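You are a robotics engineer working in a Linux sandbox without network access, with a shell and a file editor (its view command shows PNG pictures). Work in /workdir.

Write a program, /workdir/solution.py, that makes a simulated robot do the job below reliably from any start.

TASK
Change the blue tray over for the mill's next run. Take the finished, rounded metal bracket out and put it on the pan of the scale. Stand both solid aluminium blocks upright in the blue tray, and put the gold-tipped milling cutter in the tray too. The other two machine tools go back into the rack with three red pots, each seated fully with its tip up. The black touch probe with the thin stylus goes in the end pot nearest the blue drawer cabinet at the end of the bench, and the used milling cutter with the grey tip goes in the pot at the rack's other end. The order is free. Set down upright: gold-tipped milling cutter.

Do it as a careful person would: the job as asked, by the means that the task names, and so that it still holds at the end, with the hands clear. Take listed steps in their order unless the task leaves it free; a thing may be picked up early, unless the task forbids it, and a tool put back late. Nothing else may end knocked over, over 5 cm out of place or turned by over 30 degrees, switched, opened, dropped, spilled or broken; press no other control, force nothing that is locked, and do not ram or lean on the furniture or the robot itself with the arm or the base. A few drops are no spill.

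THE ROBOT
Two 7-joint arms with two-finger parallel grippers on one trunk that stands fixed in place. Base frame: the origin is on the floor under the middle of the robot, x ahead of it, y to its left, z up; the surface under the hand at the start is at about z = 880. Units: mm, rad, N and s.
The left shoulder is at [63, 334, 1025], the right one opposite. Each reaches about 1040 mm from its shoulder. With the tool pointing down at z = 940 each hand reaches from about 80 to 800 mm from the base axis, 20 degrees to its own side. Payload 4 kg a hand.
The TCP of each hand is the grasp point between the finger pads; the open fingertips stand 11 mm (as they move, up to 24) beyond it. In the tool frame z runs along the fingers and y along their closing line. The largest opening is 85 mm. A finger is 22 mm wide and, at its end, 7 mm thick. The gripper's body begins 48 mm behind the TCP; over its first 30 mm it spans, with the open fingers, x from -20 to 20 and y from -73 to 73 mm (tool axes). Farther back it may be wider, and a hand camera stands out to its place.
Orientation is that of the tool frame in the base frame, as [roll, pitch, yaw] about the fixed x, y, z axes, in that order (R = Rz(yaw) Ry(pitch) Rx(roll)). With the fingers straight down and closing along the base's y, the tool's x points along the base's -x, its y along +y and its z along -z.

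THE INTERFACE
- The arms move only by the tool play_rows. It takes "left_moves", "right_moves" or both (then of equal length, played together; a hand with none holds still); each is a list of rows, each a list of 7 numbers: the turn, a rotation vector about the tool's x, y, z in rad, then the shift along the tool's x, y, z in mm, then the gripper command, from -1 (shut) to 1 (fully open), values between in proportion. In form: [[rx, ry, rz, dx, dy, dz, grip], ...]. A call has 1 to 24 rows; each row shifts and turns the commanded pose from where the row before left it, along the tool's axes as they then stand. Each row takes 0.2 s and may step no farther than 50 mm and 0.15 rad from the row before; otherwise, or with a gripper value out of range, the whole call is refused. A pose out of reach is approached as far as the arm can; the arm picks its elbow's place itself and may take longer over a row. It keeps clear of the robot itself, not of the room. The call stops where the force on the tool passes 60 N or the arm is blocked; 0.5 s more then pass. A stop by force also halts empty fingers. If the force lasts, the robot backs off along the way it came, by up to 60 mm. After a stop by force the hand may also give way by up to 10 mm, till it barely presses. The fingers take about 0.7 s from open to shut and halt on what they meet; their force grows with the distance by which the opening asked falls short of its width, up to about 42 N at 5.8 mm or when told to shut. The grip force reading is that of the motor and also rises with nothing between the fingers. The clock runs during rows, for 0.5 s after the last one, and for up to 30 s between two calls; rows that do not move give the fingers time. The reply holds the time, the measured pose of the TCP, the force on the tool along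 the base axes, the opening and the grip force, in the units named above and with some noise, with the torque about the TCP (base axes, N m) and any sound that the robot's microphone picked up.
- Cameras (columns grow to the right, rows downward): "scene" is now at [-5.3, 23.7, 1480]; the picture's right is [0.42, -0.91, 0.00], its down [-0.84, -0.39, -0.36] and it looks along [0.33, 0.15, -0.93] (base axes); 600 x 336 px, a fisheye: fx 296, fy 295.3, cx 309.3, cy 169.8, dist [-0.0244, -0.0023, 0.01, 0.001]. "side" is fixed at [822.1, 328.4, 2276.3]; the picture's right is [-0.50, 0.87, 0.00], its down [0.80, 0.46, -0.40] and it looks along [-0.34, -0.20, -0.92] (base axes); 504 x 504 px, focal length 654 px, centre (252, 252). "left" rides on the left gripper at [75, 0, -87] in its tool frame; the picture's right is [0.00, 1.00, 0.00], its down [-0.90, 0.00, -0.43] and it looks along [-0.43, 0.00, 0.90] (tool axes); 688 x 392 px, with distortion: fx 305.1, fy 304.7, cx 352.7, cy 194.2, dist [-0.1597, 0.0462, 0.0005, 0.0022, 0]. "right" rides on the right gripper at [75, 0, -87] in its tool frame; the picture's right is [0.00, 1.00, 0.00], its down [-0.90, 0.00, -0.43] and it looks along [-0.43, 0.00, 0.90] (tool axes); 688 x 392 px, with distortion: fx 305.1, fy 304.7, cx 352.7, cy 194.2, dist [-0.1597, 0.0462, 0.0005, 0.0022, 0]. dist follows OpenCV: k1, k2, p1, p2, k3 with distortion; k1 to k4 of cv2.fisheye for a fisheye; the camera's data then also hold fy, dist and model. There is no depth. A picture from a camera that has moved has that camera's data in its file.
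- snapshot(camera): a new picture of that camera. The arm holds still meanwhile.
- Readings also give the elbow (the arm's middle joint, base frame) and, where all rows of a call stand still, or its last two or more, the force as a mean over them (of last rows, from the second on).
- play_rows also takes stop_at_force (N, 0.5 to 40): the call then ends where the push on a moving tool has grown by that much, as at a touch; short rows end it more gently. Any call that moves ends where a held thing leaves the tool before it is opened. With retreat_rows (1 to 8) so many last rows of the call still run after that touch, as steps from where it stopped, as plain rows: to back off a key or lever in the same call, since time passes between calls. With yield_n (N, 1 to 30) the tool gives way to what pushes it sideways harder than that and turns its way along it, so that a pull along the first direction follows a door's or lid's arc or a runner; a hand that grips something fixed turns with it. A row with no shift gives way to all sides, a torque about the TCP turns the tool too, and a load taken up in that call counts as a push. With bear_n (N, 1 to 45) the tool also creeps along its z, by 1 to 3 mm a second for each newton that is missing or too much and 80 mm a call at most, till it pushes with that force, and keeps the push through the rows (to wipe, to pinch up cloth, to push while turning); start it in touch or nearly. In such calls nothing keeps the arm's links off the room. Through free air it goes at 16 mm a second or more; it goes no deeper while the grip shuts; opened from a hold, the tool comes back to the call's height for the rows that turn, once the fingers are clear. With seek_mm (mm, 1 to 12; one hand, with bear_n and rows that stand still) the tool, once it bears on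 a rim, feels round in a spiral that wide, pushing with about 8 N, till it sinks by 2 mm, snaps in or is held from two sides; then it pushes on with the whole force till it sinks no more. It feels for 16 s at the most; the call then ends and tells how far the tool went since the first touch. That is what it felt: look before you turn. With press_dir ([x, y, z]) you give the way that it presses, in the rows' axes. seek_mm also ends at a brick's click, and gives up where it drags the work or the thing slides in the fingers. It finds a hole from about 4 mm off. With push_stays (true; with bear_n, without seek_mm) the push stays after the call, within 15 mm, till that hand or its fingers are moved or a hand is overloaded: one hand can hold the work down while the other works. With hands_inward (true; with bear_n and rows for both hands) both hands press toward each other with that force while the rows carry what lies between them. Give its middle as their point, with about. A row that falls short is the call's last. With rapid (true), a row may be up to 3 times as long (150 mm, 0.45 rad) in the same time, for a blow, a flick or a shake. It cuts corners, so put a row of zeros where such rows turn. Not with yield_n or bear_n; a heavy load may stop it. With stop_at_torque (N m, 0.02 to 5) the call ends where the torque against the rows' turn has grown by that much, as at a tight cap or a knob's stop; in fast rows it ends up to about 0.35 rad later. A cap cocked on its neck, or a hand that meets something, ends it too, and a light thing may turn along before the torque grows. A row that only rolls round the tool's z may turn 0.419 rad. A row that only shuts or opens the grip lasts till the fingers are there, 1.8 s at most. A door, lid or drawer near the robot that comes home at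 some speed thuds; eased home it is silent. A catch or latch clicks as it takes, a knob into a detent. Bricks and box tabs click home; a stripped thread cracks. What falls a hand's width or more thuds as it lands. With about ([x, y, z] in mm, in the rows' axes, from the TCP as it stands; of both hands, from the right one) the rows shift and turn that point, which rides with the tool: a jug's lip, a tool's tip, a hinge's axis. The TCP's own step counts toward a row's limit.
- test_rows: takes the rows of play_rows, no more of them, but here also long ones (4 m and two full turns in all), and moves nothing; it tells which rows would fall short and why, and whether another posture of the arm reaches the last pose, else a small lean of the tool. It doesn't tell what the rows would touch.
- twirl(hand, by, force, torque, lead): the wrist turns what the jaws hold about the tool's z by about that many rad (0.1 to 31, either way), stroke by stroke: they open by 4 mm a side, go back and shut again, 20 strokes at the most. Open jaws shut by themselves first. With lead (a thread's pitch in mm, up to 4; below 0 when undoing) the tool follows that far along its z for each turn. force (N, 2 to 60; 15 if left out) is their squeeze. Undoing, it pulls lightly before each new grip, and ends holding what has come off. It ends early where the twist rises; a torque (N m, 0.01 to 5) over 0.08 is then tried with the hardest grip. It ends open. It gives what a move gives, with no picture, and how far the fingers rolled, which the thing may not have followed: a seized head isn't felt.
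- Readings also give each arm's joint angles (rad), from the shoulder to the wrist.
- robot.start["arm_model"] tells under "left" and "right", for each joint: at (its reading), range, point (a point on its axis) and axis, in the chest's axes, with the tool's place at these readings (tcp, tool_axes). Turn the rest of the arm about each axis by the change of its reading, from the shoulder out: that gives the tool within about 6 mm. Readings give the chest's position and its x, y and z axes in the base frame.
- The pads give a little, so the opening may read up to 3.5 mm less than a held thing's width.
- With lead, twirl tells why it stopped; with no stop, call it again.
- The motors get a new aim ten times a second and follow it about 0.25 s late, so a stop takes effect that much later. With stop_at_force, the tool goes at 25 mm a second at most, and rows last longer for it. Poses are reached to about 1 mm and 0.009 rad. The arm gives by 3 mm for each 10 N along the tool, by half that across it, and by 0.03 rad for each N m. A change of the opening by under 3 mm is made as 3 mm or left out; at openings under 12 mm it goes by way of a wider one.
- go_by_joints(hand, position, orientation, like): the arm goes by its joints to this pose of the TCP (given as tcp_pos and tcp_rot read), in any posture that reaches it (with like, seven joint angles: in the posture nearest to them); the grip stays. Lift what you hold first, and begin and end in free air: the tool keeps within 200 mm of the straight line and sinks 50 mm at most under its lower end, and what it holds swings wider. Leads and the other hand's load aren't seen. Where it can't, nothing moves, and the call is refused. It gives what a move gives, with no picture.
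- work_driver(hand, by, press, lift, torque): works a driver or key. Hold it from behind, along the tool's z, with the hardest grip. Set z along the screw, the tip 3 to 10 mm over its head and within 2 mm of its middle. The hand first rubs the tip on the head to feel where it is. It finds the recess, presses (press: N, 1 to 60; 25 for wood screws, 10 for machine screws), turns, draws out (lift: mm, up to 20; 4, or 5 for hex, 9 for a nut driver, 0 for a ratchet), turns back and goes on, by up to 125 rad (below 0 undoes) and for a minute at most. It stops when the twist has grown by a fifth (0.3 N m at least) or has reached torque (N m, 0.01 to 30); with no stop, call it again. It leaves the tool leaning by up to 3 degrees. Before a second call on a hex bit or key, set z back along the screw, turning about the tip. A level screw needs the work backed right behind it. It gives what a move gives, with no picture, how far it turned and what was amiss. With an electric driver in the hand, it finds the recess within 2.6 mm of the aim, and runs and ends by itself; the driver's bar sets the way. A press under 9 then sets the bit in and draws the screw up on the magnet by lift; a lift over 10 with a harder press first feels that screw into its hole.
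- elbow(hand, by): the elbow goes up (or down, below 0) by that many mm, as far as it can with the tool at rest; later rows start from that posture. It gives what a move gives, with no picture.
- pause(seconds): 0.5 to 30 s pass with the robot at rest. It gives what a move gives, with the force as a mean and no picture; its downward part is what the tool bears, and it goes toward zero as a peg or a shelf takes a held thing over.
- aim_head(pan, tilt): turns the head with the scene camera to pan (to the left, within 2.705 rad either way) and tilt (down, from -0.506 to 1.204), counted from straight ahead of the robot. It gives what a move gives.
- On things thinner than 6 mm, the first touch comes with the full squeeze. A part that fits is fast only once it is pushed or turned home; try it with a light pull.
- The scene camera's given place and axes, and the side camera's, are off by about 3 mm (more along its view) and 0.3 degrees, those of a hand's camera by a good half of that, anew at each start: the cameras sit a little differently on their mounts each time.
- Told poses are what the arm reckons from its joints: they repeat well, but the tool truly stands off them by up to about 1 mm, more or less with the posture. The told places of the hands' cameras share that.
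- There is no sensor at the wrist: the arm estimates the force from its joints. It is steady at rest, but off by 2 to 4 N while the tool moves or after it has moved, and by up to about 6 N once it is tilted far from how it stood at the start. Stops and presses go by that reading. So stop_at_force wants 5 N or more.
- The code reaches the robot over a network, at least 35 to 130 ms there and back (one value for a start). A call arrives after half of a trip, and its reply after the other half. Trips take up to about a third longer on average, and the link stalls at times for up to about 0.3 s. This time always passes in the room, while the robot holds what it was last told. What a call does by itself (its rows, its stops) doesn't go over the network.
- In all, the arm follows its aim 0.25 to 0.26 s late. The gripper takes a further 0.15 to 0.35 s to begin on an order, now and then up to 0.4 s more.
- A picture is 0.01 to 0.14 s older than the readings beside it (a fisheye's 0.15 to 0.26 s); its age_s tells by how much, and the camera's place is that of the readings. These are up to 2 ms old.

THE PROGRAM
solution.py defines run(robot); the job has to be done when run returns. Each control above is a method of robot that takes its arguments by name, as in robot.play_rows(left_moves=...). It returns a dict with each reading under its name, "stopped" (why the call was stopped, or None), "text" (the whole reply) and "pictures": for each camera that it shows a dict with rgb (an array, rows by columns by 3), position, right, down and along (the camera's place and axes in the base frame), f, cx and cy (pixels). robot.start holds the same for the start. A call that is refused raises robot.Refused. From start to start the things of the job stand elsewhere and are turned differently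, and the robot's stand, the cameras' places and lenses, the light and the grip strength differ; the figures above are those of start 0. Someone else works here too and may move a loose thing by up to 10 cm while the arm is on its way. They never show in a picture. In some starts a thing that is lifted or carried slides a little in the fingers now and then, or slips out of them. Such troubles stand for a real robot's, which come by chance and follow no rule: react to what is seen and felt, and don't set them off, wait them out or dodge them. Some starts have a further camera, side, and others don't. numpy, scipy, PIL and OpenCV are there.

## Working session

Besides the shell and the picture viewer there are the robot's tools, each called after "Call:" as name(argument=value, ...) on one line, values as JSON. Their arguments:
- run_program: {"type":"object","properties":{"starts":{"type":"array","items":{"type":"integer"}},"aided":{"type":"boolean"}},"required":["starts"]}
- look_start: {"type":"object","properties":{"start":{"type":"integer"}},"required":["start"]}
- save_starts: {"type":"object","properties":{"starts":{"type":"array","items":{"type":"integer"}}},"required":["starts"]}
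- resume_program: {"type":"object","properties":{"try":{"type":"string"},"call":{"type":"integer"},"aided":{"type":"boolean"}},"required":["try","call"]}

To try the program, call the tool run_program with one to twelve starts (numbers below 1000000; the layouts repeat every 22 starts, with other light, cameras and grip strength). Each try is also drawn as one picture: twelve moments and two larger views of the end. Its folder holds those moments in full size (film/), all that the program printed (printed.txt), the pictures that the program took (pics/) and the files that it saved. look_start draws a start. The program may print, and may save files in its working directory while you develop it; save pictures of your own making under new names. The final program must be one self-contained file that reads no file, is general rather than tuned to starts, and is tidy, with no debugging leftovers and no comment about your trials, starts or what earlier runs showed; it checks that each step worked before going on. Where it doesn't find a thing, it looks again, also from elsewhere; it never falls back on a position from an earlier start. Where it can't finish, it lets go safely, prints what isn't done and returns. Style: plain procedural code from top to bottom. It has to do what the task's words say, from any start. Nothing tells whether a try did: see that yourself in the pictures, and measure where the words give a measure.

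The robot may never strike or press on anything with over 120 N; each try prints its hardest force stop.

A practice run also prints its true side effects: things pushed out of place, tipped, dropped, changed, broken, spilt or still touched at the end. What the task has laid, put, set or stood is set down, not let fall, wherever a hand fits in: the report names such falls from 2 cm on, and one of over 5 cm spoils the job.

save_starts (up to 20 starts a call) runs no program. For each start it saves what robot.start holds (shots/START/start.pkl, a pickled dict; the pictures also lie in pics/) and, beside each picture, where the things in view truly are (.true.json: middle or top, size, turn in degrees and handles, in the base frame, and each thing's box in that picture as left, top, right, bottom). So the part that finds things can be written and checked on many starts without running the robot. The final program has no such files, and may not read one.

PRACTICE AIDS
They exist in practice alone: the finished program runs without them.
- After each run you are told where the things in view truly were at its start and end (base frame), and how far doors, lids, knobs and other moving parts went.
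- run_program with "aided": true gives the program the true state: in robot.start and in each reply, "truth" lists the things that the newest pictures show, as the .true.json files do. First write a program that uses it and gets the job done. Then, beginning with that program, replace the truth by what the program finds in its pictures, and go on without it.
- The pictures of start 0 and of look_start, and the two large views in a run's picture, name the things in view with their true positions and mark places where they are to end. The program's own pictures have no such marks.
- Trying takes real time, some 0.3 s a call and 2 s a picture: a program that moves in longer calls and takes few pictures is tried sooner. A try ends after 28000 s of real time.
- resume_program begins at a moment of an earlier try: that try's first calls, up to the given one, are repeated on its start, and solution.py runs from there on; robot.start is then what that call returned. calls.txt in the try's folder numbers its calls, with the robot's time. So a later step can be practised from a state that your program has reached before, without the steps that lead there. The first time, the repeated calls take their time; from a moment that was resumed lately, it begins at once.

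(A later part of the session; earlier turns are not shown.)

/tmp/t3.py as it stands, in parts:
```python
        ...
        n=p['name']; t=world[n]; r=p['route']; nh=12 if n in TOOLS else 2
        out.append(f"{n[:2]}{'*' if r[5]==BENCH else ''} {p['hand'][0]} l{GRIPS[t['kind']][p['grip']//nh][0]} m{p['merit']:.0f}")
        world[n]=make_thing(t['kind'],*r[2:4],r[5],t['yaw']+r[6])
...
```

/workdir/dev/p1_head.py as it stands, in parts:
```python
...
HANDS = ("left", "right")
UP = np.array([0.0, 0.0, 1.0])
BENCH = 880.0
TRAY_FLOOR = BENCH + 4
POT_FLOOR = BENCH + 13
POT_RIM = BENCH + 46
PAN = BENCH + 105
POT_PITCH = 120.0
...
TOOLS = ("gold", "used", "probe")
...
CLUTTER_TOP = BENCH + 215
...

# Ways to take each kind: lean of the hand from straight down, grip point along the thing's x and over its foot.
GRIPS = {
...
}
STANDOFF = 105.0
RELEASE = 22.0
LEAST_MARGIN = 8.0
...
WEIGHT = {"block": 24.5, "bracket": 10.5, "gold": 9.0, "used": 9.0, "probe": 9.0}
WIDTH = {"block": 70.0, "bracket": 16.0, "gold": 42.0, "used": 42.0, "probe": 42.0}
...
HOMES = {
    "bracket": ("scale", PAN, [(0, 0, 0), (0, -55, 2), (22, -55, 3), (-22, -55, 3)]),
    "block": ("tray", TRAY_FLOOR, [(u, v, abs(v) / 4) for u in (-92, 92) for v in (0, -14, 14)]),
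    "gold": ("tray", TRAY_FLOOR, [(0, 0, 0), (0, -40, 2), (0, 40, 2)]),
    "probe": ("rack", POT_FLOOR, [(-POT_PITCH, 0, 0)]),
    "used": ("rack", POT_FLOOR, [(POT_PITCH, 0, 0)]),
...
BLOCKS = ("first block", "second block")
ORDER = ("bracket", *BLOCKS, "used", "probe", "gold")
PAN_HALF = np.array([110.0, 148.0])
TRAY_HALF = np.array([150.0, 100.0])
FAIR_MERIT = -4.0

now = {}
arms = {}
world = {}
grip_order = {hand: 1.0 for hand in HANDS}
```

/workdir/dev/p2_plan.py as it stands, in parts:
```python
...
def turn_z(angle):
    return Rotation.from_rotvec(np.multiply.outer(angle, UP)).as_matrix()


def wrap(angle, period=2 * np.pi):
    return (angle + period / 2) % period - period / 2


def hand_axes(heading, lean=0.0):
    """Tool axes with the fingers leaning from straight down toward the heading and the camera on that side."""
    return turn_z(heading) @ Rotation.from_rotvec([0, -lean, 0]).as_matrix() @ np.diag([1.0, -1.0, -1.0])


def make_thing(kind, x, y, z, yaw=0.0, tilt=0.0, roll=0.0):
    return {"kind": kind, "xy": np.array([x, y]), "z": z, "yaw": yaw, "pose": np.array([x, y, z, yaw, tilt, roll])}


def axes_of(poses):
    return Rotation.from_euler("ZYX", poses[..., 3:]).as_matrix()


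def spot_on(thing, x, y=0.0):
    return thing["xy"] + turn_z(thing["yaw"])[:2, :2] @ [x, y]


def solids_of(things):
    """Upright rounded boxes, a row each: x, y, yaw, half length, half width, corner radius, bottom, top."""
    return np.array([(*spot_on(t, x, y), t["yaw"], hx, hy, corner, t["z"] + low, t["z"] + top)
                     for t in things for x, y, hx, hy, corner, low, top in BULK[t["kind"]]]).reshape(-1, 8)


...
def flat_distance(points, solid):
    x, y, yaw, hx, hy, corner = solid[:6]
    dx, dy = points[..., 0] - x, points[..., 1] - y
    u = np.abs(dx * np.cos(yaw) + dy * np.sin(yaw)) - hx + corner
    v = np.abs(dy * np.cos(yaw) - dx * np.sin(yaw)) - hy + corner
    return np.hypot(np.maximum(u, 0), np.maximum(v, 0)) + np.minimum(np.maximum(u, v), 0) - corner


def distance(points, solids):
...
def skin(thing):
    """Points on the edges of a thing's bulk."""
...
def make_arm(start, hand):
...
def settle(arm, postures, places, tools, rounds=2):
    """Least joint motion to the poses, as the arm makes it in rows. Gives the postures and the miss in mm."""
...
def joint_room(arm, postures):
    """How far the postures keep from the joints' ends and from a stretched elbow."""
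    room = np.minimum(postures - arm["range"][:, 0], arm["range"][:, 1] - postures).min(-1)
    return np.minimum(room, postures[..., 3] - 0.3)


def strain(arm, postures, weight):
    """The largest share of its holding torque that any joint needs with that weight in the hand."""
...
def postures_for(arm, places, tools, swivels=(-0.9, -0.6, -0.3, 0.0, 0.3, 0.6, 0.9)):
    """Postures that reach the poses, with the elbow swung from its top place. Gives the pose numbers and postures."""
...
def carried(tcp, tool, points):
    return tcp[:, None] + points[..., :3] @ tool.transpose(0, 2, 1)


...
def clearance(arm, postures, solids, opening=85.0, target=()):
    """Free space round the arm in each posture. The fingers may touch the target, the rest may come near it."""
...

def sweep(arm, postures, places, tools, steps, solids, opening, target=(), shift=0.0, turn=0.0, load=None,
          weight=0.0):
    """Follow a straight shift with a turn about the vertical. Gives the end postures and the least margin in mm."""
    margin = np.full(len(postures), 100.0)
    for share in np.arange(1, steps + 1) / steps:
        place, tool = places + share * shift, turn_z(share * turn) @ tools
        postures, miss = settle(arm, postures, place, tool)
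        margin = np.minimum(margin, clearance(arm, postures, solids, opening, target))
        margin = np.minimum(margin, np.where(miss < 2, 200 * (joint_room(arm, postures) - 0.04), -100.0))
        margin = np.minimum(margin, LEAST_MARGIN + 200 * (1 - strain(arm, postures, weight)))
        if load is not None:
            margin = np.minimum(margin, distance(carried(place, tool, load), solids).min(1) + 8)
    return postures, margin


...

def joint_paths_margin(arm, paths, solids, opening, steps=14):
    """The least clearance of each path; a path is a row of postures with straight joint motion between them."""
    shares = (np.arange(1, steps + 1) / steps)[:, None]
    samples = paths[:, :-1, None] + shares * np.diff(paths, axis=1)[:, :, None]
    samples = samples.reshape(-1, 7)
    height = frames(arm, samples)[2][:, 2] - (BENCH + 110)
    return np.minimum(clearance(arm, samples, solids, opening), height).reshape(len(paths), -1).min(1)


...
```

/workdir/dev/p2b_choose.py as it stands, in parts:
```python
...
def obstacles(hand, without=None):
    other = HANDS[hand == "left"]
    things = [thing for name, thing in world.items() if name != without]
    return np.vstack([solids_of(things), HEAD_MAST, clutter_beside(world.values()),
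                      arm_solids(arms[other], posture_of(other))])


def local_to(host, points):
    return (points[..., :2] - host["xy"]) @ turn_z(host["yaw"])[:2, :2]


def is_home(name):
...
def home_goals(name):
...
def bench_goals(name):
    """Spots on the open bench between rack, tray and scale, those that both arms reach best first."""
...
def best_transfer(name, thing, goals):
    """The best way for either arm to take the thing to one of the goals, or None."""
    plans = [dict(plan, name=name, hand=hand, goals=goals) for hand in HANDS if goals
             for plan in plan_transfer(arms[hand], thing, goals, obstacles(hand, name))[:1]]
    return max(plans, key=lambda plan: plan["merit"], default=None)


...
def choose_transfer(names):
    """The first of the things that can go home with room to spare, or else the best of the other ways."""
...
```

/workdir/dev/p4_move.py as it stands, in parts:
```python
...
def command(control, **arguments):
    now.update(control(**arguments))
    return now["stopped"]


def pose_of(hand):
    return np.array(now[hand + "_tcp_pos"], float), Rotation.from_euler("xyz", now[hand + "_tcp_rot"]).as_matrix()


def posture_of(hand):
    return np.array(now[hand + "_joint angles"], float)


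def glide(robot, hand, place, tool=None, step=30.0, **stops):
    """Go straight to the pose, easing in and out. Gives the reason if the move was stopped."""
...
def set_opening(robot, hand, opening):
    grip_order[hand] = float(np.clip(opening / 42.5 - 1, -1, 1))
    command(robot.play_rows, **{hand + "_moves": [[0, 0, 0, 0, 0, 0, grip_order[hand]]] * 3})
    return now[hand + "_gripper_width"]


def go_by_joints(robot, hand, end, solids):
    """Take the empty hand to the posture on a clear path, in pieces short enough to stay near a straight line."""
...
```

```bash
cd /workdir; python3 - <<'E'
p='dev/p2_plan.py'; s=open(p).read()
a=s.index('def sweep('); b=s.index('def joint_paths_margin')
s=s[:a]+'''def sweep(arm, postures, places, tools, shift, turn, steps, solids, opening=85.0, target=(), load=None, weight=0.0):
    """Follow a straight shift and a turn (a rotation vector). Gives the end postures and the least margin in mm."""
    margin = np.full(len(postures), 100.0)
    for share in np.arange(1, steps + 1) / steps:
        place, tool = places + share * shift, Rotation.from_rotvec(share * turn).as_matrix() @ tools
        postures, miss = settle(arm, postures, place, tool)
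        margin = np.minimum(margin, clearance(arm, postures, solids, opening, target))
        margin = np.minimum(margin, np.where(miss < 2, 200 * (joint_room(arm, postures) - 0.04), -100.0))
        margin = np.minimum(margin, LEAST_MARGIN + 200 * (1 - strain(arm, postures, weight)))
        if load is not None:
            margin = np.minimum(margin, distance(carried(place, tool, load), solids).min(1) + 8)
    return postures, margin


def grips_on(thing):
    """Poses of the hand that hold the thing, with the cost of each."""
    headings = np.arange(12) * np.pi / 6 if thing["kind"] in TOOLS else thing["yaw"] + np.array([0, np.pi])
    grips = [([*spot_on(thing, x), thing["z"] + z], hand_axes(heading, lean), cost)
             for lean, x, z, cost in GRIPS[thing["kind"]] for heading in headings]
    return [np.array(part) for part in zip(*grips)]


def carry_level(thing, route, solids):
    """The lowest height for the thing's foot that passes over all low things beside the route."""
    line = np.vstack([np.linspace(a, b, 20) for a, b in zip(route, route[1:])])
    radius = 32 if thing["kind"] in TOOLS else 74
    tops = [s[7] for s in solids if s[7] < CLUTTER_TOP and flat_distance(line, s).min() < radius + 20]
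    return max(tops + [BENCH]) + HEADROOM


def routes_to(thing, goal, solids):
    """Ways to the goal, a row each: corner x, y, goal x, y, carrying height, goal z, turn about the vertical, cost."""
    middle, ahead = (thing["xy"] + goal["xy"]) / 2, goal["xy"] - thing["xy"]
    aside = np.array([-ahead[1], ahead[0]]) / max(np.linalg.norm(ahead), 1)
    turns = wrap(goal["yaw"] - thing["yaw"], goal["period"]) + goal["period"] * np.arange(-8, 9)
    routes = []
    for bow in (0, -110, 110):
        corner = middle + bow * aside
        level = max(carry_level(thing, [thing["xy"], corner, goal["xy"]], solids), goal["z"] + HEADROOM)
        cost = goal["cost"] + abs(bow) / 30 + (level - BENCH) / 40
        routes += [(*corner, *goal["xy"], level, goal["z"], turn, cost + 1.5 * abs(turn))
                   for turn in turns if abs(turn) < 3.3]
    return routes


def carry_margins(arm, postures, places, tools, ways, turns, thing, solids, least):
    """End posture and least margin of each carry: up, over by two legs with half the turn in each, down, away."""
    margins, alive, ends = np.full(len(postures), 30.0), np.arange(len(postures)), postures.copy()
    loads = (skin(thing) - places[:, None]) @ tools
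    for leg, steps in enumerate((3, 10, 10, 3, 3)):
        across = leg in (1, 2)
        turn, opening = turns[alive] / 2 * across, min(WIDTH[thing["kind"]] + RELEASE * (leg > 2), 85)
        ends[alive], margin = sweep(arm, ends[alive], places, tools, ways[alive, leg] - places, np.outer(turn, UP),
                                    steps, solids, opening, load=loads[alive] if across else None,
                                    weight=WEIGHT[thing["kind"]] * (leg < 4))
        margins[alive] = np.minimum(margins[alive], margin)
        good = margin > least
        if not good.any():
            break
        alive, tools = alive[good], (turn_z(turn) @ tools)[good]
        places = ways[alive, leg]
    return ends, margins


def best_carry(arm, postures, places, tools, costs, thing, goals, solids, least=LEAST_MARGIN):
    """Try the routes from each gripping posture, the cheapest first. Gives the best one, or None."""
    routes = np.array([route for goal in goals for route in routes_to(thing, goal, solids)])
    number, route = (a.ravel() for a in np.meshgrid(np.arange(len(postures)), np.arange(len(routes)), indexing="ij"))
    route, place, tool = routes[route], places[number], tools[number]
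    feet = [np.c_[np.tile(thing["xy"], (len(route), 1)), route[:, 4]],
            route[:, [0, 1, 4]], route[:, [2, 3, 4]], route[:, [2, 3, 5]]]
    turns = [turn_z(share * route[:, 6]) for share in (0, 0.5, 1, 1)]
    offset = (place - thing["pose"][:3])[..., None]
    ways = np.stack([foot + (turn @ offset)[..., 0] for foot, turn in zip(feet, turns)], 1)
    pointing = np.stack([(turn @ tool)[..., 2] for turn in turns], 1)
    span = np.linalg.norm(ways - arm["lengths"][2] * pointing - arm["shoulder"], axis=2)
    ways = np.concatenate([ways, ways[:, 3:] - STANDOFF * pointing[:, 3:]], 1)
    cost = costs[number] + route[:, 7]
    order = np.flatnonzero((span.max(1) < arm["lengths"][:2].sum() - 10) & (span.min(1) > 245))
    order, best = order[np.argsort(cost[order])], None
    for first in range(0, min(len(order), 12000), 400):
        some = order[first:first + 400]
        if best and (best["merit"] > 30 - cost[some[0]] or first >= 4000):
            break
        ends, margins = carry_margins(arm, postures[number[some]], place[some], tool[some], ways[some],
                                      route[some, 6], thing, solids, least)
        for i, end, margin in zip(some, ends, margins):
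            if margin > least and (not best or margin - cost[i] > best["merit"]):
                best = {"number": number[i], "route": route[i], "end": end, "merit": margin - cost[i]}
    return best


def plan_transfer(arm, thing, goals, solids):
    """The best way for one arm to take the thing to one of the goals, or None."""
    places, tools, costs = grips_on(thing)
    back = STANDOFF * tools[:, :, 2]
    grip, above = postures_for(arm, places - back, tools)
    if not len(grip):
        return None
    holding, margin = sweep(arm, above, (places - back)[grip], tools[grip], back[grip], np.zeros(3), 4, solids,
                            target=solids_of([thing]))
    good = margin > LEAST_MARGIN
    if not good.any():
        return None
    grip, above, holding = grip[good], above[good], holding[good]
    costs = costs[grip] + np.maximum(30 - margin[good], 0) + np.abs(above[:, [2, 4]]).sum(1)
    carry = best_carry(arm, holding, places[grip], tools[grip], costs, thing, goals, solids)
    return carry and dict(carry, grip=grip[carry["number"]], start=above[carry["number"]])


'''+s[b:]
open(p,'w').write(s)
p='dev/p2b_choose.py'; s=open(p).read()
s=s.replace('''    plans = [dict(plan, name=name, hand=hand, goals=goals) for hand in HANDS if goals
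             for plan in plan_transfer(arms[hand], thing, goals, obstacles(hand, name))[:1]]
''','''    plans = {hand: plan_transfer(arms[hand], thing, goals, obstacles(hand, name)) for hand in HANDS}
    plans = [dict(plan, name=name, hand=hand) for hand, plan in plans.items() if plan]
''')
open(p,'w').write(s)
p='dev/p1_head.py'; s=open(p).read()
a=s.index('# Ways to take each kind'); b=s.index('STANDOFF =')
s=s[:a]+'''# Ways to take each kind: lean of the hand from straight down, grip point along the thing's x and over its foot, cost.
SLANTED = [(0.62, 0, 85, 6), (0.78, 0, 84, 8), (0.95, 0, 84, 11)]
GRIPS = {
    "block": [(0.0, 0, 78, 0), (0.26, 0, 79, 3), (0.52, 0, 81, 6), (0.68, 0, 86, 9)],
    "bracket": [(0.0, 8, 77, 0), (0.26, 8, 78, 3), (0.52, 8, 79, 6), (0.78, 8, 80, 9)],
    "gold": SLANTED + [(0.0, 0, 100, 14), (0.35, 0, 97, 14)],
    "used": SLANTED + [(0.0, 0, 100, 14), (0.35, 0, 97, 14)],
    "probe": SLANTED,
}
HEADROOM = 26.0
'''+s[b:]
open(p,'w').write(s)
E
cat > dev/p5_job.py <<'E'


def park(robot, hand):
    """Take the hand to its side of the robot, out of the head camera's view of the bench."""
    side = 1 if hand == "left" else -1
    rest = postures_for(arms[hand], np.array([[110.0, side * 600, 1230]]), hand_axes(side * 1.4)[None], (0,))[1][0]
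    return np.abs(posture_of(hand) - rest).max() < 0.1 or go_by_joints(robot, hand, rest, obstacles(hand))


def margin_of_move(hand, place, tool, solids, **details):
    start, axes = pose_of(hand)
    turn = Rotation.from_matrix(tool @ axes.T).as_rotvec()
    return sweep(arms[hand], posture_of(hand)[None], start[None], axes[None], place - start, turn, 6, solids,
                 **details)[1][0]


def move_load(robot, hand, name, foot, yaw, **how):
    """Bring the held thing upright to that place and turn, and keep its entry in the world up to date."""
    place, tool = pose_of(hand)
    offset, axes = (world[name]["pose"][:3] - place) @ tool, tool.T @ axes_of(world[name]["pose"])
    tool = turn_z(yaw) @ axes.T
    stopped = glide(robot, hand, foot - tool @ offset, tool, **how)
    place, tool = pose_of(hand)
    world[name] = make_thing(world[name]["kind"], *(place + tool @ offset),
                             *Rotation.from_matrix(tool @ axes).as_euler("ZYX"))
    st(hand, 'move')  # DEV
    return stopped


def holds(hand, name):
    return abs(now[hand + "_gripper_width"] - WIDTH[world[name]["kind"]]) < 6


# ---------------------------------------------------------------- the steps of a transfer

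def shift_between(before, after):
    return np.linalg.norm(skin(before) - skin(after), axis=1).max()


def reach_for(robot, plan):
    """Bring the open fingers round the thing, looking before and after the last stretch."""
    name, hand, planned = plan["name"], plan["hand"], world[plan["name"]]
    if not go_by_joints(robot, hand, plan["start"], obstacles(hand)):
        return False
    for _ in range(3):
        if not look_closely(robot, hand, name) or shift_between(planned, world[name]) > 25:
            return False
        aimed = world[name]
        place, tool = (part[plan["grip"]] for part in grips_on(aimed)[:2])
        if glide(robot, hand, place - STANDOFF * tool[:, 2], tool):
            return False
        if margin_of_move(hand, place, tool, obstacles(hand, name), target=solids_of([aimed])) < 0:
            return False
        touched = glide(robot, hand, place, tool, step=5, stop_at_force=10) or glide(robot, hand, place, tool)
        st(hand, 'down')  # DEV
        if not touched and look_closely(robot, hand, name) and shift_between(aimed, world[name]) < 5:
            return True
        glide(robot, hand, place - STANDOFF * tool[:, 2], tool, step=15)
    return False


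def plan_carry(hand, name, goals):
    place, tool = pose_of(hand)
    carry = goals and best_carry(arms[hand], posture_of(hand)[None], place[None], tool[None], np.zeros(1),
                                 world[name], goals, obstacles(hand, name), least=0)
    return carry["route"] if carry else None


def carry(robot, hand, name, route):
    """Lift the thing and take it along the route till it hangs over the goal."""
    yaw = world[name]["yaw"]
    if move_load(robot, hand, name, np.r_[world[name]["xy"], route[4]], yaw, step=15) or not holds(hand, name):
        return False
    look_at_load(robot, hand, name)
    for xy, turn in ((route[:2], route[6] / 2), (route[2:4], route[6])):
        if move_load(robot, hand, name, np.r_[xy, route[4]], yaw + turn) or not holds(hand, name):
            return False
    return True


def lower_by_touch(robot, hand, name, foot, yaw):
    """Lower the thing till something bears it. Gives how far its foot then is above the goal."""
    for _ in range(3):
        before = world[name]["z"]
        move_load(robot, hand, name, foot - 25 * UP, yaw, step=2.5, stop_at_force=7)
        if world[name]["z"] < foot[2] + 3 or before - world[name]["z"] < 2 or not holds(hand, name):
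            break
    return world[name]["z"] - foot[2]


def feel_for_pot(robot, hand, name):
    """Let the tool, which bears on the rim of its pot, find the hole."""
    place, tool = pose_of(hand)
    command(robot.play_rows, **{hand + "_moves": [[0, 0, 0, 0, 0, 0, grip_order[hand]]] * 3},
            bear_n=10, seek_mm=6, press_dir=(-UP @ tool).tolist())
    st(hand, 'seek')  # DEV
    pose = world[name]["pose"]
    world[name] = make_thing(world[name]["kind"], *(pose[:3] + pose_of(hand)[0] - place), *pose[3:])


def set_down(robot, hand, name, foot):
    """Stand the thing, which hangs over its goal, there. Where it meets something too soon it is lifted again."""
    yaw, hanging, into_pot = world[name]["yaw"], world[name]["z"], foot[2] == POT_FLOOR
    near = np.r_[foot[:2], min(hanging, (POT_RIM if into_pot else foot[2]) + 20)]
    for attempt in range(3):
        look_at_load(robot, hand, name)
        for _ in range(2):
            move_load(robot, hand, name, near, yaw, step=15)
        if not holds(hand, name):
            return False
        short = lower_by_touch(robot, hand, name, foot, yaw)
        if short > 20 and into_pot and attempt and holds(hand, name):
            feel_for_pot(robot, hand, name)
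            short = lower_by_touch(robot, hand, name, np.r_[world[name]["xy"], foot[2]], yaw)
        if short < 20 or not holds(hand, name):
            return holds(hand, name)
        move_load(robot, hand, name, np.r_[world[name]["xy"], hanging], yaw, step=10)
    return False


def deliver(robot, hand, name, route):
    """Carry the thing along the route and stand it at the end, following the tray if that has been moved."""
    for _ in range(3):
        if route is None or not carry(robot, hand, name, route):
            return False
        foot = route[[2, 3, 5]]
        if foot[2] == TRAY_FLOOR:
            before = world["tray"]
            look_closely(robot, hand, "tray")
            if shift_between(before, world["tray"]) > 15:
                route = plan_carry(hand, name, home_goals(name))
                continue
            foot[:2] = spot_on(world["tray"], *local_to(before, foot))
        return set_down(robot, hand, name, foot)
    return False


def let_go(robot, hand, name):
    """Open the fingers and draw the hand back along them."""
    set_opening(robot, hand, WIDTH[world[name]["kind"]] + RELEASE)
    st(hand, 'open')  # DEV
    place, tool = pose_of(hand)
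    glide(robot, hand, place - STANDOFF * tool[:, 2], step=20)
    set_opening(robot, hand, 85)


def transfer(robot, plan):
    """Move one thing as planned. What cannot be delivered is stood on the open bench."""
    name, hand, route = plan["name"], plan["hand"], plan["route"]
    if route[5] == POT_FLOOR:
        if not (go_by_joints(robot, hand, plan["end"], obstacles(hand)) and look_closely(robot, hand, "rack")):
            return
        route[2:4] = spot_on(world["rack"], *HOMES[name][2][0][:2])
    if not reach_for(robot, plan):
        return
    set_opening(robot, hand, 0)
    st(hand, 'shut')  # DEV
    if name in TOOLS:
        across = pose_of(hand)[1][:, 1]
        world[name] = make_thing(name, *world[name]["pose"][:3], np.arctan2(across[0], -across[1]))
    goal = {"xy": route[2:4], "z": route[5], "yaw": world[name]["yaw"] + route[6], "period": 2 * np.pi, "cost": 0}
    start, route = world[name], plan_carry(hand, name, [goal])
    if route is not None and holds(hand, name) and not deliver(robot, hand, name, route) and holds(hand, name):
        back = dict(goal, xy=start["xy"], z=start["z"], yaw=start["yaw"], cost=30)
        if not deliver(robot, hand, name, plan_carry(hand, name, bench_goals(name)[:20] + [back])):
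            lower_by_touch(robot, hand, name, np.r_[world[name]["xy"], BENCH], world[name]["yaw"])
    let_go(robot, hand, name)
    world[name] = stood(world[name])
    look_closely(robot, hand, name)


def run(robot):
    now.update(robot.start)
    arms.update({hand: make_arm(robot.start, hand) for hand in HANDS})
    first_look(robot)
    for _ in range(MOST_TRANSFERS):
        for hand in HANDS:
            park(robot, hand)
        survey(robot)
        left = [name for name in ORDER if not is_home(name) and name in world]
        plan = choose_transfer([name for name in left if name != "gold" or not {"bracket", *BLOCKS} & set(left)])
        if not plan:
            break
        log('==', plan['name'], plan['hand'], 'lean', GRIPS[world[plan['name']]['kind']][plan['grip'] // (12 if plan['name'] in TOOLS else 2)][0], plan['route'], 'merit %.0f' % plan['merit'])  # DEV
        transfer(robot, plan)
    left = [name for name in ORDER if not is_home(name)]
    print("Not done: " + ", ".join(left) if left else "The tray is changed over.")
E
cat >> dev/p2b_choose.py <<'E'


def support_at(xy):
    """The height at which a thing would stand at each of these places."""
    z = np.full(xy.shape[:-1], BENCH)
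    if "scale" in world:
        z[(np.abs(local_to(world["scale"], xy)) < PAN_HALF).all(-1)] = PAN
    if "tray" in world:
        z[(np.abs(local_to(world["tray"], xy)) < TRAY_HALF).all(-1)] = TRAY_FLOOR
    if "rack" in world:
        z[(np.abs(local_to(world["rack"], xy)) < (POT_PITCH + 30, 30)).all(-1)] = POT_FLOOR
    return z


def stood(thing):
    return make_thing(thing["kind"], *thing["xy"], support_at(thing["xy"][None])[0], thing["yaw"])
E
sed -i 's/^FAIR_MERIT = -4.0/FAIR_MERIT = -4.0\nMOST_TRANSFERS = 24/' dev/p1_head.py
cat > dev/p3_truth.py <<'E'


def sense(robot, camera, tag, only=None):
    reply = robot.snapshot(camera=camera)
    record(tag, camera, reply)
    seen = set()
    for name, t in true_world(reply['truth']).items():
        if name in world and name not in ('scale', 'rack') and np.linalg.norm(world[name]['xy'] - t['xy']) > 6:
            log('   !! moved', tag, name, world[name]['pose'][:4], t['pose'][:5])
        if abs(t['pose'][4]) > 0.05: log('   !! tilt', tag, name, t['pose'][:5])
        if only in (None, name):
            yaw = t['yaw']
            if name in world and name != 'bracket':
                yaw = world[name]['yaw'] + (0 if name in TOOLS else wrap(yaw - world[name]['yaw'], np.pi))
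            world[name] = make_thing(t['kind'], *t['pose'][:3], yaw, t['pose'][4] * (t['pose'][4] > 0.2))
            seen.add(name)
    return seen


def first_look(robot):
    command(robot.aim_head, pan=0.6, tilt=0.9)
    sense(robot, 'scene', 'first')
    world.update({k: v for k, v in true_world(robot.start['truth']).items() if k not in world and k not in BLOCKS})
    command(robot.aim_head, pan=-1.1, tilt=0.6)
    sense(robot, 'scene', 'right')
    command(robot.aim_head, pan=1.1, tilt=0.6)
    sense(robot, 'scene', 'left')
    command(robot.aim_head, pan=0.1, tilt=0.9)


def survey(robot):
    sense(robot, 'scene', 'survey')
    for name in [n for n in world if world[n]['pose'][4] > 0.2]:
        log('   !! TOPPLED', name); del world[name]


def look_closely(robot, hand, name):
    sense(robot, hand, 'close ' + name, name)
    return world[name]['pose'][4] < 0.2


def look_at_load(robot, hand, name):
    before = world[name]
    sense(robot, hand, 'load ' + name, name)
    d = world[name]['pose'][:3] - before['pose'][:3]
    if np.linalg.norm(d) > 3: log('   !! slid', name, d)
    else: world[name] = before
E
cat > dev/p0_dev.py <<'E'


import pickle, time
np.set_printoptions(precision=2, suppress=True, linewidth=220)
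DATA, LOG = [], []
def log(*a):
    line = ' '.join(str(x) for x in a); LOG.append('%.0f %s' % (now.get('time', 0), line))
    if '!!' in line: print(LOG[-1][:150])
def st(h, tag):
    log('    ', tag, pose_of(h)[0], 'F', now[h + '_force'], 'w', now[h + '_gripper_width'], now[h + '_grip_force'], now['stopped'] or '', now.get('sound') or '')
    if now['stopped'] and 'as much as' not in now['stopped']: log('   !! stop', tag, now['stopped'])
def record(tag, camera, reply):
    pic = {k: v for k, v in reply['pictures'][camera].items() if k != 'rgb'}
    pic['png'] = cv2.imencode('.png', np.ascontiguousarray(reply['pictures'][camera]['rgb']))[1]
    DATA.append(dict(tag=tag, cam=camera, now={k: v for k, v in now.items() if k not in ('pictures', 'text', 'truth')}, pic=pic, truth=reply.get('truth'), world=dict(world), grip=dict(grip_order)))
def true_world(tr):
    W = {}; pots = {}; blocks = []
    for t in tr:
        n = t['name']; p = np.array(t.get('centre', t.get('top'))[:2], float); y = np.radians(t.get('yaw', 0)); z = t.get('foot_top_z', [880])[0]; tilt = np.radians(t.get('tilt', 0))
        if n == 'milled bracket': W['bracket'] = make_thing('bracket', *p, z, y - np.pi, tilt)
        elif n == 'aluminium block': blocks.append(make_thing('block', *p, z, y, tilt))
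        elif n == 'parts scale pan': W['scale'] = make_thing('scale', *p, 880., y - np.pi / 2)
        elif n == 'parts tray': W['tray'] = make_thing('tray', *p, 880., y)
        elif n == 'touch probe': W['probe'] = make_thing('probe', *p, z, 0, tilt)
        elif n == 'used milling cutter': W['used'] = make_thing('used', *p, z, 0, tilt)
        elif n == 'gold-tipped milling cutter': W['gold'] = make_thing('gold', *p, z, 0, tilt)
        elif 'rack pot' in n: pots[n[0]] = p
    if pots: W['rack'] = make_thing('rack', *np.mean([p + [0, 120 if k == 'l' else -120] for k, p in pots.items()], 0), 880., np.pi / 2)
    pairs = sorted((np.linalg.norm(b['xy'] - world[n]['xy']) if n in world else 130, i, n) for i, b in enumerate(blocks) for n in BLOCKS)
    taken = set()
    for d, i, n in pairs:
        if i not in taken and n not in W: W[n] = blocks[i]; taken.add(i)
    return W
E
cat > dev/p9_dev.py <<'E'


job = run
def run(robot):
    t0 = time.time()
    try: job(robot)
    finally:
        print('sim %.0f s, real %.0f s, %d pictures' % (now['time'], time.time() - t0, len(DATA)), ' '.join(l.split()[2][:2] + l.split()[3 + (l.split()[3] == 'block')][0] for l in LOG if ' == ' in l))
        pickle.dump(DATA, open('data.pkl', 'wb')); open('log.txt', 'w').write('\n'.join(LOG))
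E
cd dev; cat p1_head.py p0_dev.py p2_plan.py p2b_choose.py p3_truth.py p4_move.py p5_job.py p9_dev.py > ../solution.py; cd ..; python3 -m pyflakes solution.py 2>&1 | head; python3 -c "import solution"
sed -i "s/p\['grip'\]\/\/nh/p['grip']\/\/nh/" /tmp/t3.py; export OMP_NUM_THREADS=1; (python3 /tmp/t3.py b 0 4 14 > /tmp/o1 2>&1 & python3 /tmp/t3.py b 1 16 9 21 2 > /tmp/o2 2>&1; wait; cat /tmp/o1 /tmp/o2)
```

```text
python3.13: No module named pyflakes
0 br l l0.26 m24 | fi r l0.0 m15 | se l l0.0 m13 | us l l0.62 m19 | pr r l0.62 m18 | go r l0.0 m13 11s
4 us r l0.78 m17 | pr l l0.62 m4 | br l l0.78 m-9 | fi* l l0.0 m-3 | fi r l0.68 m9 | se* l l0.26 m-3 | se r l0.68 m9 | go r l0.35 m13 28s
14 us r l0.95 m-2 | br* r l0.52 m-2 | br l l0.52 m12 | fi r l0.68 m7 | se r l0.68 m3 | go r l0.35 m13 | pr r l0.78 m-3 41s
1 br l l0.0 m27 | fi r l0.0 m13 | se l l0.0 m16 | us l l0.62 m20 | pr r l0.62 m15 | go l l0.0 m13 11s
16 br l l0.0 m27 | se l l0.68 m-1 | us l l0.62 m18 | fi* l l0.26 m-7 | fi r l0.68 m5 | go l l0.0 m14 | pr l l0.62 m-4 30s
9 br r l0.78 m13 | fi r l0.0 m14 | us l l0.62 m21 | pr r l0.62 m19 | se* l l0.0 m-2 | se r l0.0 m16 | go r l0.0 m14 26s
21 br r l0.78 m10 | fi r l0.68 m-0 | se r l0.26 m0 | us r l0.62 m19 | pr r l0.62 m10 | go r l0.0 m14 12s
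2 br l l0.52 m13 | fi r l0.0 m15 | se l l0.68 m9 | us r l0.62 m19 | pr l l0.62 m15 | go r l0.0 m13 12s
```

```bash
cd /workdir; sed -i 's/for u in (-92, 92)/for u in (-97, 97)/' dev/p1_head.py; export OMP_NUM_THREADS=1; (python3 /tmp/t3.py b 0 4 14 3 > /tmp/o1 2>&1 & python3 /tmp/t3.py b 1 16 9 21 2 5 > /tmp/o2 2>&1; wait; cat /tmp/o1 /tmp/o2); cd dev; cat p1_head.py p0_dev.py p2_plan.py p2b_choose.py p3_truth.py p4_move.py p5_job.py p9_dev.py > ../solution.py
```

```text
0 br l l0.26 m24 | fi r l0.0 m13 | se l l0.0 m12 | us l l0.62 m19 | pr r l0.62 m18 | go r l0.0 m13 12s
4 us r l0.78 m17 | pr l l0.62 m4 | br l l0.78 m-9 | fi* l l0.0 m-5 | fi r l0.68 m7 | se* l l0.26 m-4 | se r l0.68 m8 | go r l0.35 m13 32s
14 us r l0.95 m-2 | br* r l0.52 m-2 | br l l0.52 m12 | fi r l0.68 m6 | se r l0.68 m3 | go r l0.35 m13 | pr r l0.78 m-3 42s
3 br l l0.0 m25 | fi l l0.26 m4 | se l l0.68 m6 | us l l0.62 m19 | pr r l0.62 m18 | go l l0.0 m13 11s
1 br l l0.0 m27 | fi r l0.0 m12 | se l l0.0 m14 | us l l0.62 m20 | pr r l0.62 m15 | go l l0.0 m13 11s
16 br l l0.0 m27 | se l l0.68 m-2 | us l l0.62 m18 | fi* l l0.26 m-7 | fi r l0.68 m5 | go l l0.0 m14 | pr l l0.62 m-4 28s
9 br r l0.78 m13 | fi r l0.0 m12 | us l l0.62 m21 | pr r l0.62 m19 | se* l l0.0 m-2 | se r l0.0 m14 | go r l0.0 m14 26s
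21 br r l0.78 m10 | fi r l0.0 m-1 | se r l0.26 m0 | us r l0.62 m19 | pr r l0.62 m10 | go r l0.0 m14 13s
2 br l l0.52 m13 | fi r l0.0 m13 | se l l0.68 m8 | us r l0.62 m19 | pr l l0.62 m15 | go r l0.0 m13 12s
5 br l l0.52 m14 | fi r l0.68 m5 | se l l0.68 m7 | us l l0.62 m15 | pr r l0.62 m18 | go r l0.0 m14 11s
```

```bash
cd /workdir; sed -i 's/(0.0, 0, 100, 14), (0.35, 0, 97, 14)/(0.0, 0, 99, 25), (0.35, 0, 97, 25)/' dev/p1_head.py; cd dev; cat p1_head.py p0_dev.py p2_plan.py p2b_choose.py p3_truth.py p4_move.py p5_job.py p9_dev.py > ../solution.py
```

```text
(no output)
```

Call:
run_program(starts=[1,4,14], aided=true)

```text
start 1: the program ran to its end; ended at 483 s after 241 calls; force stops 0; side effects: none; picture: runs/011_start1/film.png
truly, at the start (base frame, mm): milled bracket middle [470.0, -83.0, 932.0], turned 90.0 degrees; parts scale pan top [480.0, 447.0, 985.0], turned 90.0 degrees; aluminium block middle [214.0, 128.0, 930.0], turned -85.0 degrees; parts tray top [470.0, -83.0, 884.0], turned 92.0 degrees; aluminium block middle [456.0, 148.0, 930.0], turned 0.0 degrees; used milling cutter middle [704.0, -9.0, 951.0], turned 100.0 degrees; right tool rack pot top [240.0, -30.0, 892.0], turned 90.0 degrees; touch probe middle [634.0, 192.0, 958.0], turned 151.0 degrees; left tool rack pot top [240.0, -270.0, 892.0], turned 90.0 degrees; gold-tipped milling cutter middle [240.0, -150.0, 964.0], turned 90.0 degrees; parts tray middle [470.0, -83.0, 910.0], turned 92.0 degrees; parts scale middle [500.0, 447.0, 1090.0], turned 90.0 degrees; oil brush middle [280.0, -500.0, 979.0], turned 90.0 degrees
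truly, at the end (base frame, mm): milled bracket middle [481.0, 447.0, 1033.0], turned 90.0 degrees; parts scale pan top [480.0, 447.0, 985.0], turned 90.0 degrees; aluminium block middle [473.0, -180.0, 934.0], turned 2.0 degrees; parts tray top [470.0, -83.0, 884.0], turned 92.0 degrees; aluminium block middle [467.0, 14.0, 934.0], turned 2.0 degrees; used milling cutter middle [240.0, -30.0, 964.0], turned 102.0 degrees; right tool rack pot top [240.0, -30.0, 892.0], turned 90.0 degrees; touch probe middle [239.0, -269.0, 971.0], turned -90.0 degrees; left tool rack pot top [240.0, -270.0, 892.0], turned 90.0 degrees; gold-tipped milling cutter middle [512.0, -86.0, 955.0], turned 31.0 degrees; oil brush middle [280.0, -500.0, 979.0], turned 90.0 degrees; measuring jug middle [300.0, -700.0, 952.0], turned 110.0 degrees; brush pot middle [280.0, -500.0, 935.0], turned 90.0 degrees; lid middle [310.0, -910.0, 1063.0], turned 90.0 degrees
truly, parts that move: height gauge slider slides from 0 (shut) to 160 (open) mm: 2.3 at the start, 2.3 to 2.3 on the way, 2.3 at the end; parts scale tare button slides from 0 (shut) to 2 (open) mm: -0 at the start, -0 to -0 on the way, -0 at the end
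61    !! slid bracket [-0.04 -0.21 -8.73]
112    !! slid first block [-0.85 -0.26 -4.9 ]
220    !! stop move stopped in row 6 (left hand): the held thing left the tool; the commanded pose is now the measured one
271    !! slid used [-2.3  1.8 -4.2]
332    !! stop move stopped in row 9 (right hand): the held thing left the tool; the commanded pose is now the measured one
The tray is changed over.
sim 482 s, real 328 s, 55 pictures brl fir sel usl usl prr prr gor

start 4: the program ran to its end; ended at 568 s after 292 calls; force stops 0; side effects: none; picture: runs/011_start4/film.png
truly, at the start (base frame, mm): milled bracket middle [660.0, -150.0, 932.0], turned 90.0 degrees; parts scale pan top [670.0, 380.0, 985.0], turned 90.0 degrees; aluminium block middle [418.0, 216.0, 930.0], turned 137.0 degrees; parts tray top [660.0, -150.0, 884.0], turned 92.0 degrees; aluminium block middle [567.0, 76.0, 930.0], turned -19.0 degrees; used milling cutter middle [826.0, -80.0, 951.0], turned 43.0 degrees; right tool rack pot top [390.0, -30.0, 892.0], turned 90.0 degrees; touch probe middle [716.0, 137.0, 958.0], turned 82.0 degrees; left tool rack pot top [390.0, -270.0, 892.0], turned 90.0 degrees; gold-tipped milling cutter middle [390.0, -150.0, 964.0], turned 90.0 degrees; oil brush middle [430.0, -500.0, 979.0], turned 90.0 degrees; brush pot middle [430.0, -500.0, 935.0], turned 90.0 degrees; measuring jug middle [450.0, -700.0, 952.0], turned 110.0 degrees; lid middle [460.0, -910.0, 1063.0], turned 90.0 degrees; oil dish middle [600.0, -480.0, 898.0], turned 90.0 degrees; coolant concentrate bottle middle [460.0, -910.0, 974.0], turned 90.0 degrees
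truly, at the end (base frame, mm): milled bracket middle [693.0, 326.0, 1033.0], turned -120.0 degrees; parts scale pan top [670.0, 380.0, 985.0], turned 90.0 degrees; aluminium block middle [664.0, -247.0, 934.0], turned -178.0 degrees; parts tray top [660.0, -150.0, 884.0], turned 92.0 degrees; aluminium block middle [642.0, -53.0, 934.0], turned 2.0 degrees; used milling cutter middle [389.0, -30.0, 964.0], turned -17.0 degrees; right tool rack pot top [390.0, -30.0, 892.0], turned 90.0 degrees; touch probe middle [390.0, -271.0, 971.0], turned 21.0 degrees; left tool rack pot top [390.0, -270.0, 892.0], turned 90.0 degrees; gold-tipped milling cutter middle [619.0, -153.0, 955.0], turned 152.0 degrees; oil brush middle [430.0, -500.0, 979.0], turned 90.0 degrees
truly, parts that move: height gauge slider slides from 0 (shut) to 160 (open) mm: 2.3 at the start, 2.3 to 2.3 on the way, 2.3 at the end; parts scale tare button slides from 0 (shut) to 2 (open) mm: -0 at the start, -0 to -0 on the way, -0 at the end
182    !! stop move stopped in row 11 (left hand): the arm was blocked; the commanded pose is now the measured one
192    !! moved close bracket bracket [ 652.02 -143.8   884.     -1.57] [ 659.   -148.    884.     -1.48    0.  ]
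287    !! moved close first block first block [418.   216.   880.     2.39] [408.   157.   880.     2.46   0.  ]
434    !! stop move stopped in row 7 (left hand): the held thing left the tool; the commanded pose is now the measured one
440    !! moved close second block second block [487.02 110.6  880.     0.21] [520.    92.   880.     0.05   0.  ]
477    !! slid second block [ 0.73  0.9  -3.31]
The tray is changed over.
sim 568 s, real 399 s, 63 pictures usr prl brl brl fil fil fir sel ser gor

start 14: the program ran to its end; ended at 450 s after 225 calls; force stops 0; side effects: none; picture: runs/011_start14/film.png
truly, at the start (base frame, mm): milled bracket middle [675.0, -200.0, 932.0], turned 90.0 degrees; parts scale pan top [685.0, 330.0, 985.0], turned 90.0 degrees; aluminium block middle [421.0, 115.0, 930.0], turned 91.0 degrees; parts tray top [675.0, -200.0, 884.0], turned 92.0 degrees; aluminium block middle [563.0, 37.0, 930.0], turned 85.0 degrees; used milling cutter middle [906.0, -171.0, 951.0], turned -116.0 degrees; right tool rack pot top [390.0, -80.0, 892.0], turned 90.0 degrees; touch probe middle [853.0, -45.0, 958.0], turned -139.0 degrees; left tool rack pot top [390.0, -320.0, 892.0], turned 90.0 degrees; gold-tipped milling cutter middle [390.0, -200.0, 964.0], turned 90.0 degrees
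truly, at the end (base frame, mm): milled bracket middle [706.0, 275.0, 1033.0], turned 60.0 degrees; parts scale pan top [685.0, 330.0, 985.0], turned 90.0 degrees; aluminium block middle [677.0, -299.0, 934.0], turned 2.0 degrees; parts tray top [675.0, -200.0, 884.0], turned 92.0 degrees; aluminium block middle [658.0, -102.0, 934.0], turned 2.0 degrees; used milling cutter middle [392.0, -80.0, 964.0], turned -146.0 degrees; right tool rack pot top [390.0, -80.0, 892.0], turned 90.0 degrees; touch probe middle [390.0, -320.0, 971.0], turned 130.0 degrees; left tool rack pot top [390.0, -320.0, 892.0], turned 90.0 degrees; gold-tipped milling cutter middle [635.0, -201.0, 955.0], turned 92.0 degrees; oil brush middle [430.0, -550.0, 979.0], turned 90.0 degrees; brush pot middle [430.0, -550.0, 935.0], turned 90.0 degrees
truly, parts that move: parts scale tare button slides from 0 (shut) to 2 (open) mm: -0 at the start, -0 to -0 on the way, -0 at the end; height gauge slider slides from 0 (shut) to 160 (open) mm: 2.3 at the start, 2.3 to 2.3 on the way, 2.3 at the end
160    !! moved close bracket bracket [719.1   60.31 880.     3.13] [816.    81.   880.    -3.14   0.  ]
255    !! tilt close tray first block [ 679.   -296.    983.      0.03    0.12]
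255    !! tilt load first block first block [ 679.   -296.    983.      0.03    0.12]
255    !! slid first block [  2.62  -0.14 -22.8 ]
The tray is changed over.
sim 450 s, real 333 s, 51 pictures usr brr brl fir ser gor prr
```

```bash
cd /workdir; awk '$1>=45 && $1<=125 || $1>=205 && $1<=345' runs/011_start1/log.txt | cut -c1-170
```

```text
48      down [470.1 -91.1 961.2] F [1.1, 0.4, 0.2] w 85.2 0.0  
51      shut [470.1 -91.  960.8] F [0.1, 0.7, 0.3] w 16.1 36.8  
55      move [ 470.   -91.2 1087.3] F [-0.5, -1.7, -10.5] w 16.1 36.7  
58      move [ 475.2  174.5 1087.9] F [0.2, -1.7, -12.2] w 16.1 36.8  
61      move [ 479.   438.9 1088.5] F [-0.3, -1.1, -10.2] w 16.1 36.2  
61    !! slid bracket [-0.04 -0.21 -8.73]
62      move [ 480.5  439.4 1090.3] F [0.2, 0.5, -10.4] w 16.1 36.6  
62      move [ 479.9  438.3 1090.8] F [0.2, 0.2, -10.5] w 16.1 36.5  
66      move [ 480.4  438.9 1068.8] F [-0.1, -0.7, -9.5] w 16.1 37.0 stopped in row 12 (left hand): the force on the tool changed by as much as was asked; the commanded p
67      open [ 479.5  438.8 1069.7] F [-0.8, -0.4, -0.1] w 37.5 0.0  
81 == first block right lean 0.0 [ 343.69  -25.97  473.39 -179.94  966.    884.      1.52    4.43] merit 12
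102      down [213.8 127.7 958. ] F [1.4, -0.3, 0.9] w 85.2 0.0  
104      shut [214.1 127.9 957.4] F [1.2, -2.0, 4.1] w 70.1 37.1  
107      move [ 213.2  127.8 1043.1] F [-0.2, -1.5, -24.0] w 70.1 36.4  
110      move [ 344.   -26.1 1044.5] F [-1.6, 0.7, -23.7] w 70.1 36.8  
112      move [ 473.8 -179.5 1043.3] F [0.1, 0.1, -22.5] w 70.1 36.8  
112    !! slid first block [-0.85 -0.26 -4.9 ]
115      move [ 474.4 -179.1  986.8] F [-0.3, -0.5, -22.6] w 70.1 37.0  
116      move [ 473.8 -179.5  985.5] F [0.4, -0.8, -22.7] w 70.1 36.6  
118      move [ 474.  -179.9  974.2] F [0.0, -0.9, -24.2] w 70.1 37.2 stopped in row 5 (right hand): the force on the tool changed by as much as was asked; the commanded 
119      move [ 474.6 -179.4  973.1] F [-0.2, -1.0, -19.6] w 70.1 36.8 stopped in row 4 (right hand): the force on the tool changed by as much as was asked; the commanded
122      open [ 474.7 -179.7  970. ] F [-0.2, -0.9, 0.7] w 85.2 0.0  
215      down [704.7  -9.1 965.2] F [-1.3, 1.0, 0.6] w 85.2 0.0  
218      shut [704.4  -8.7 965.1] F [-2.2, 1.4, -0.1] w 43.1 36.4  
220      move [ 703.8   -8.9 1034.5] F [-1.0, 0.8, -0.4] w 28.5 1.3 stopped in row 6 (left hand): the held thing left the tool; the commanded pose is now the measured one
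220    !! stop move stopped in row 6 (left hand): the held thing left the tool; the commanded pose is now the measured one
222      open [ 704.1   -8.8 1034.6] F [-1.3, 1.0, 0.0] w 63.9 0.1  
234 == used left lean 0.62 [ 472.5   -19.5   240.    -30.   1010.    893.     -0.      3.25] merit 20
260      down [705.2  -8.6 965.1] F [-1.6, 0.1, 0.5] w 85.2 0.1  
263      shut [704.7  -9.  965. ] F [-1.8, 0.6, 0.6] w 43.1 37.0  
266      move [ 704.9   -8.7 1095.3] F [-1.3, 0.4, -9.7] w 43.1 36.5  
268      move [ 472.   -20.1 1094.1] F [-0.9, 0.2, -8.1] w 41.9 33.4  
271      move [ 240.   -28.8 1094.2] F [0.0, 0.3, -8.4] w 41.9 32.4  
271    !! slid used [-2.3  1.8 -4.2]
273      move [ 242.6  -32.7 1035. ] F [-1.5, 0.7, -8.8] w 41.9 33.6  
274      move [ 241.5  -31.9 1035.2] F [-0.9, 1.0, -8.6] w 41.9 32.1  
280      move [242.5 -31.3 981.3] F [-0.2, -0.8, -7.5] w 41.9 33.1 stopped in row 9 (left hand): the force on the tool changed by as much as was asked; the commanded pose
282      open [241.4 -32.5 981.6] F [-0.8, -0.4, 1.1] w 64.5 0.1  
295 == probe right lean 0.62 [ 437.    -39.    240.   -270.   1010.    893.      2.09    6.39] merit 15
327      down [634.2 191.9 964.5] F [-0.5, -0.9, 0.0] w 85.2 0.0  
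330      shut [633.7 192.3 965. ] F [0.8, 1.4, -0.3] w 43.1 36.4  
332      move [ 634.3  192.7 1077.3] F [-0.9, -1.3, -0.9] w 17.7 1.6 stopped in row 9 (right hand): the held thing left the tool; the commanded pose is now the measured o
332    !! stop move stopped in row 9 (right hand): the held thing left the tool; the commanded pose is now the measured one
334      open [ 634.4  192.7 1077.5] F [-1.1, -1.5, -0.4] w 63.5 0.0  
```

```bash
cd /workdir; awk '$1>=160 && $1<=230 || $1>=415 && $1<=445' runs/011_start4/log.txt | cut -c1-170; echo; awk '$1>=235 && $1<=270' runs/011_start14/log.txt | cut -c1-170
```

```text
176      down [ 659.9 -157.3  964. ] F [-1.7, 1.7, -0.3] w 85.1 0.0  
179      shut [ 660.3 -157.8  964.2] F [-4.4, -0.2, 1.1] w 16.1 31.0  
182      move [ 663.8 -158.1 1009.8] F [-2.5, 1.6, -10.8] w 16.1 31.0 stopped in row 11 (left hand): the arm was blocked; the commanded pose is now the measured one 
182    !! stop move stopped in row 11 (left hand): the arm was blocked; the commanded pose is now the measured one
183      move [ 662.4 -157.2  968.9] F [-0.4, 0.6, -10.1] w 16.1 30.4 stopped in row 2 (left hand): the force on the tool changed by as much as was asked; the commanded p
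185      move [ 661.6 -156.3  968.3] F [-2.3, 2.0, -8.4] w 16.1 30.8 stopped in row 4 (left hand): the force on the tool changed by as much as was asked; the commanded po
187      open [ 661.7 -156.   968.7] F [-1.0, 0.3, -1.2] w 37.5 0.0  
192    !! moved close bracket bracket [ 652.02 -143.8   884.     -1.57] [ 659.   -148.    884.     -1.48    0.  ]
204 == bracket left lean 0.78 [ 675.5    88.5   692.    325.   1011.    985.      2.53   10.07] merit -4
223      down [ 659.7 -156.   965.2] F [-2.9, 1.8, -2.5] w 84.9 0.0  
226      shut [ 659.4 -156.5  964.3] F [-3.0, 1.4, -2.1] w 16.1 30.7  
230      move [ 659.1 -156.  1091.4] F [-1.7, 2.3, -12.5] w 16.1 30.8  
426      down [566.8  76.1 959.3] F [-2.7, 0.7, 0.3] w 85.1 0.1  
428      shut [566.9  76.2 959.1] F [-2.1, 2.1, 0.8] w 69.9 30.6  
431      move [ 567.7   75.8 1045.1] F [-0.4, 3.3, -25.6] w 69.9 30.8  
434      move [ 486.1  111.5 1050.3] F [0.9, 0.8, -0.4] w 0.0 13.8 stopped in row 7 (left hand): the held thing left the tool; the commanded pose is now the measured one 
434    !! stop move stopped in row 7 (left hand): the held thing left the tool; the commanded pose is now the measured one
437      open [ 484.9  112.  1044.4] F [-1.0, 0.7, 0.2] w 85.1 0.1  
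440    !! moved close second block second block [487.02 110.6  880.     0.21] [520.    92.   880.     0.05   0.  ]

243      down [421.2 114.8 966.5] F [-0.5, 1.9, -1.0] w 85.3 0.0  
245      shut [420.8 114.7 966.6] F [-4.6, 0.7, -1.2] w 70.0 36.1  
249      move [ 421.3  114.2 1092.5] F [-1.6, 1.4, -26.3] w 70.0 35.6  
252      move [ 549.3  -91.1 1091.2] F [-0.3, 2.2, -25.2] w 70.0 35.0  
255      move [ 676.  -295.8 1092.4] F [-0.4, 2.4, -22.7] w 70.0 35.6  
255    !! tilt close tray first block [ 679.   -296.    983.      0.03    0.12]
255    !! tilt load first block first block [ 679.   -296.    983.      0.03    0.12]
255    !! slid first block [  2.62  -0.14 -22.8 ]
257      move [ 676.4 -297.4 1014.5] F [-0.9, 1.6, -24.1] w 70.0 34.9  
258      move [ 675.9 -297.2 1013.2] F [-1.5, 1.5, -23.3] w 70.0 35.7  
261      move [ 675.7 -297.6  991.2] F [0.3, 2.7, -15.2] w 70.0 35.9 stopped in row 12 (right hand): the force on the tool changed by as much as was asked; the commanded 
263      open [ 675.4 -297.3  991.7] F [-0.8, 2.0, 1.1] w 85.3 0.0  
```

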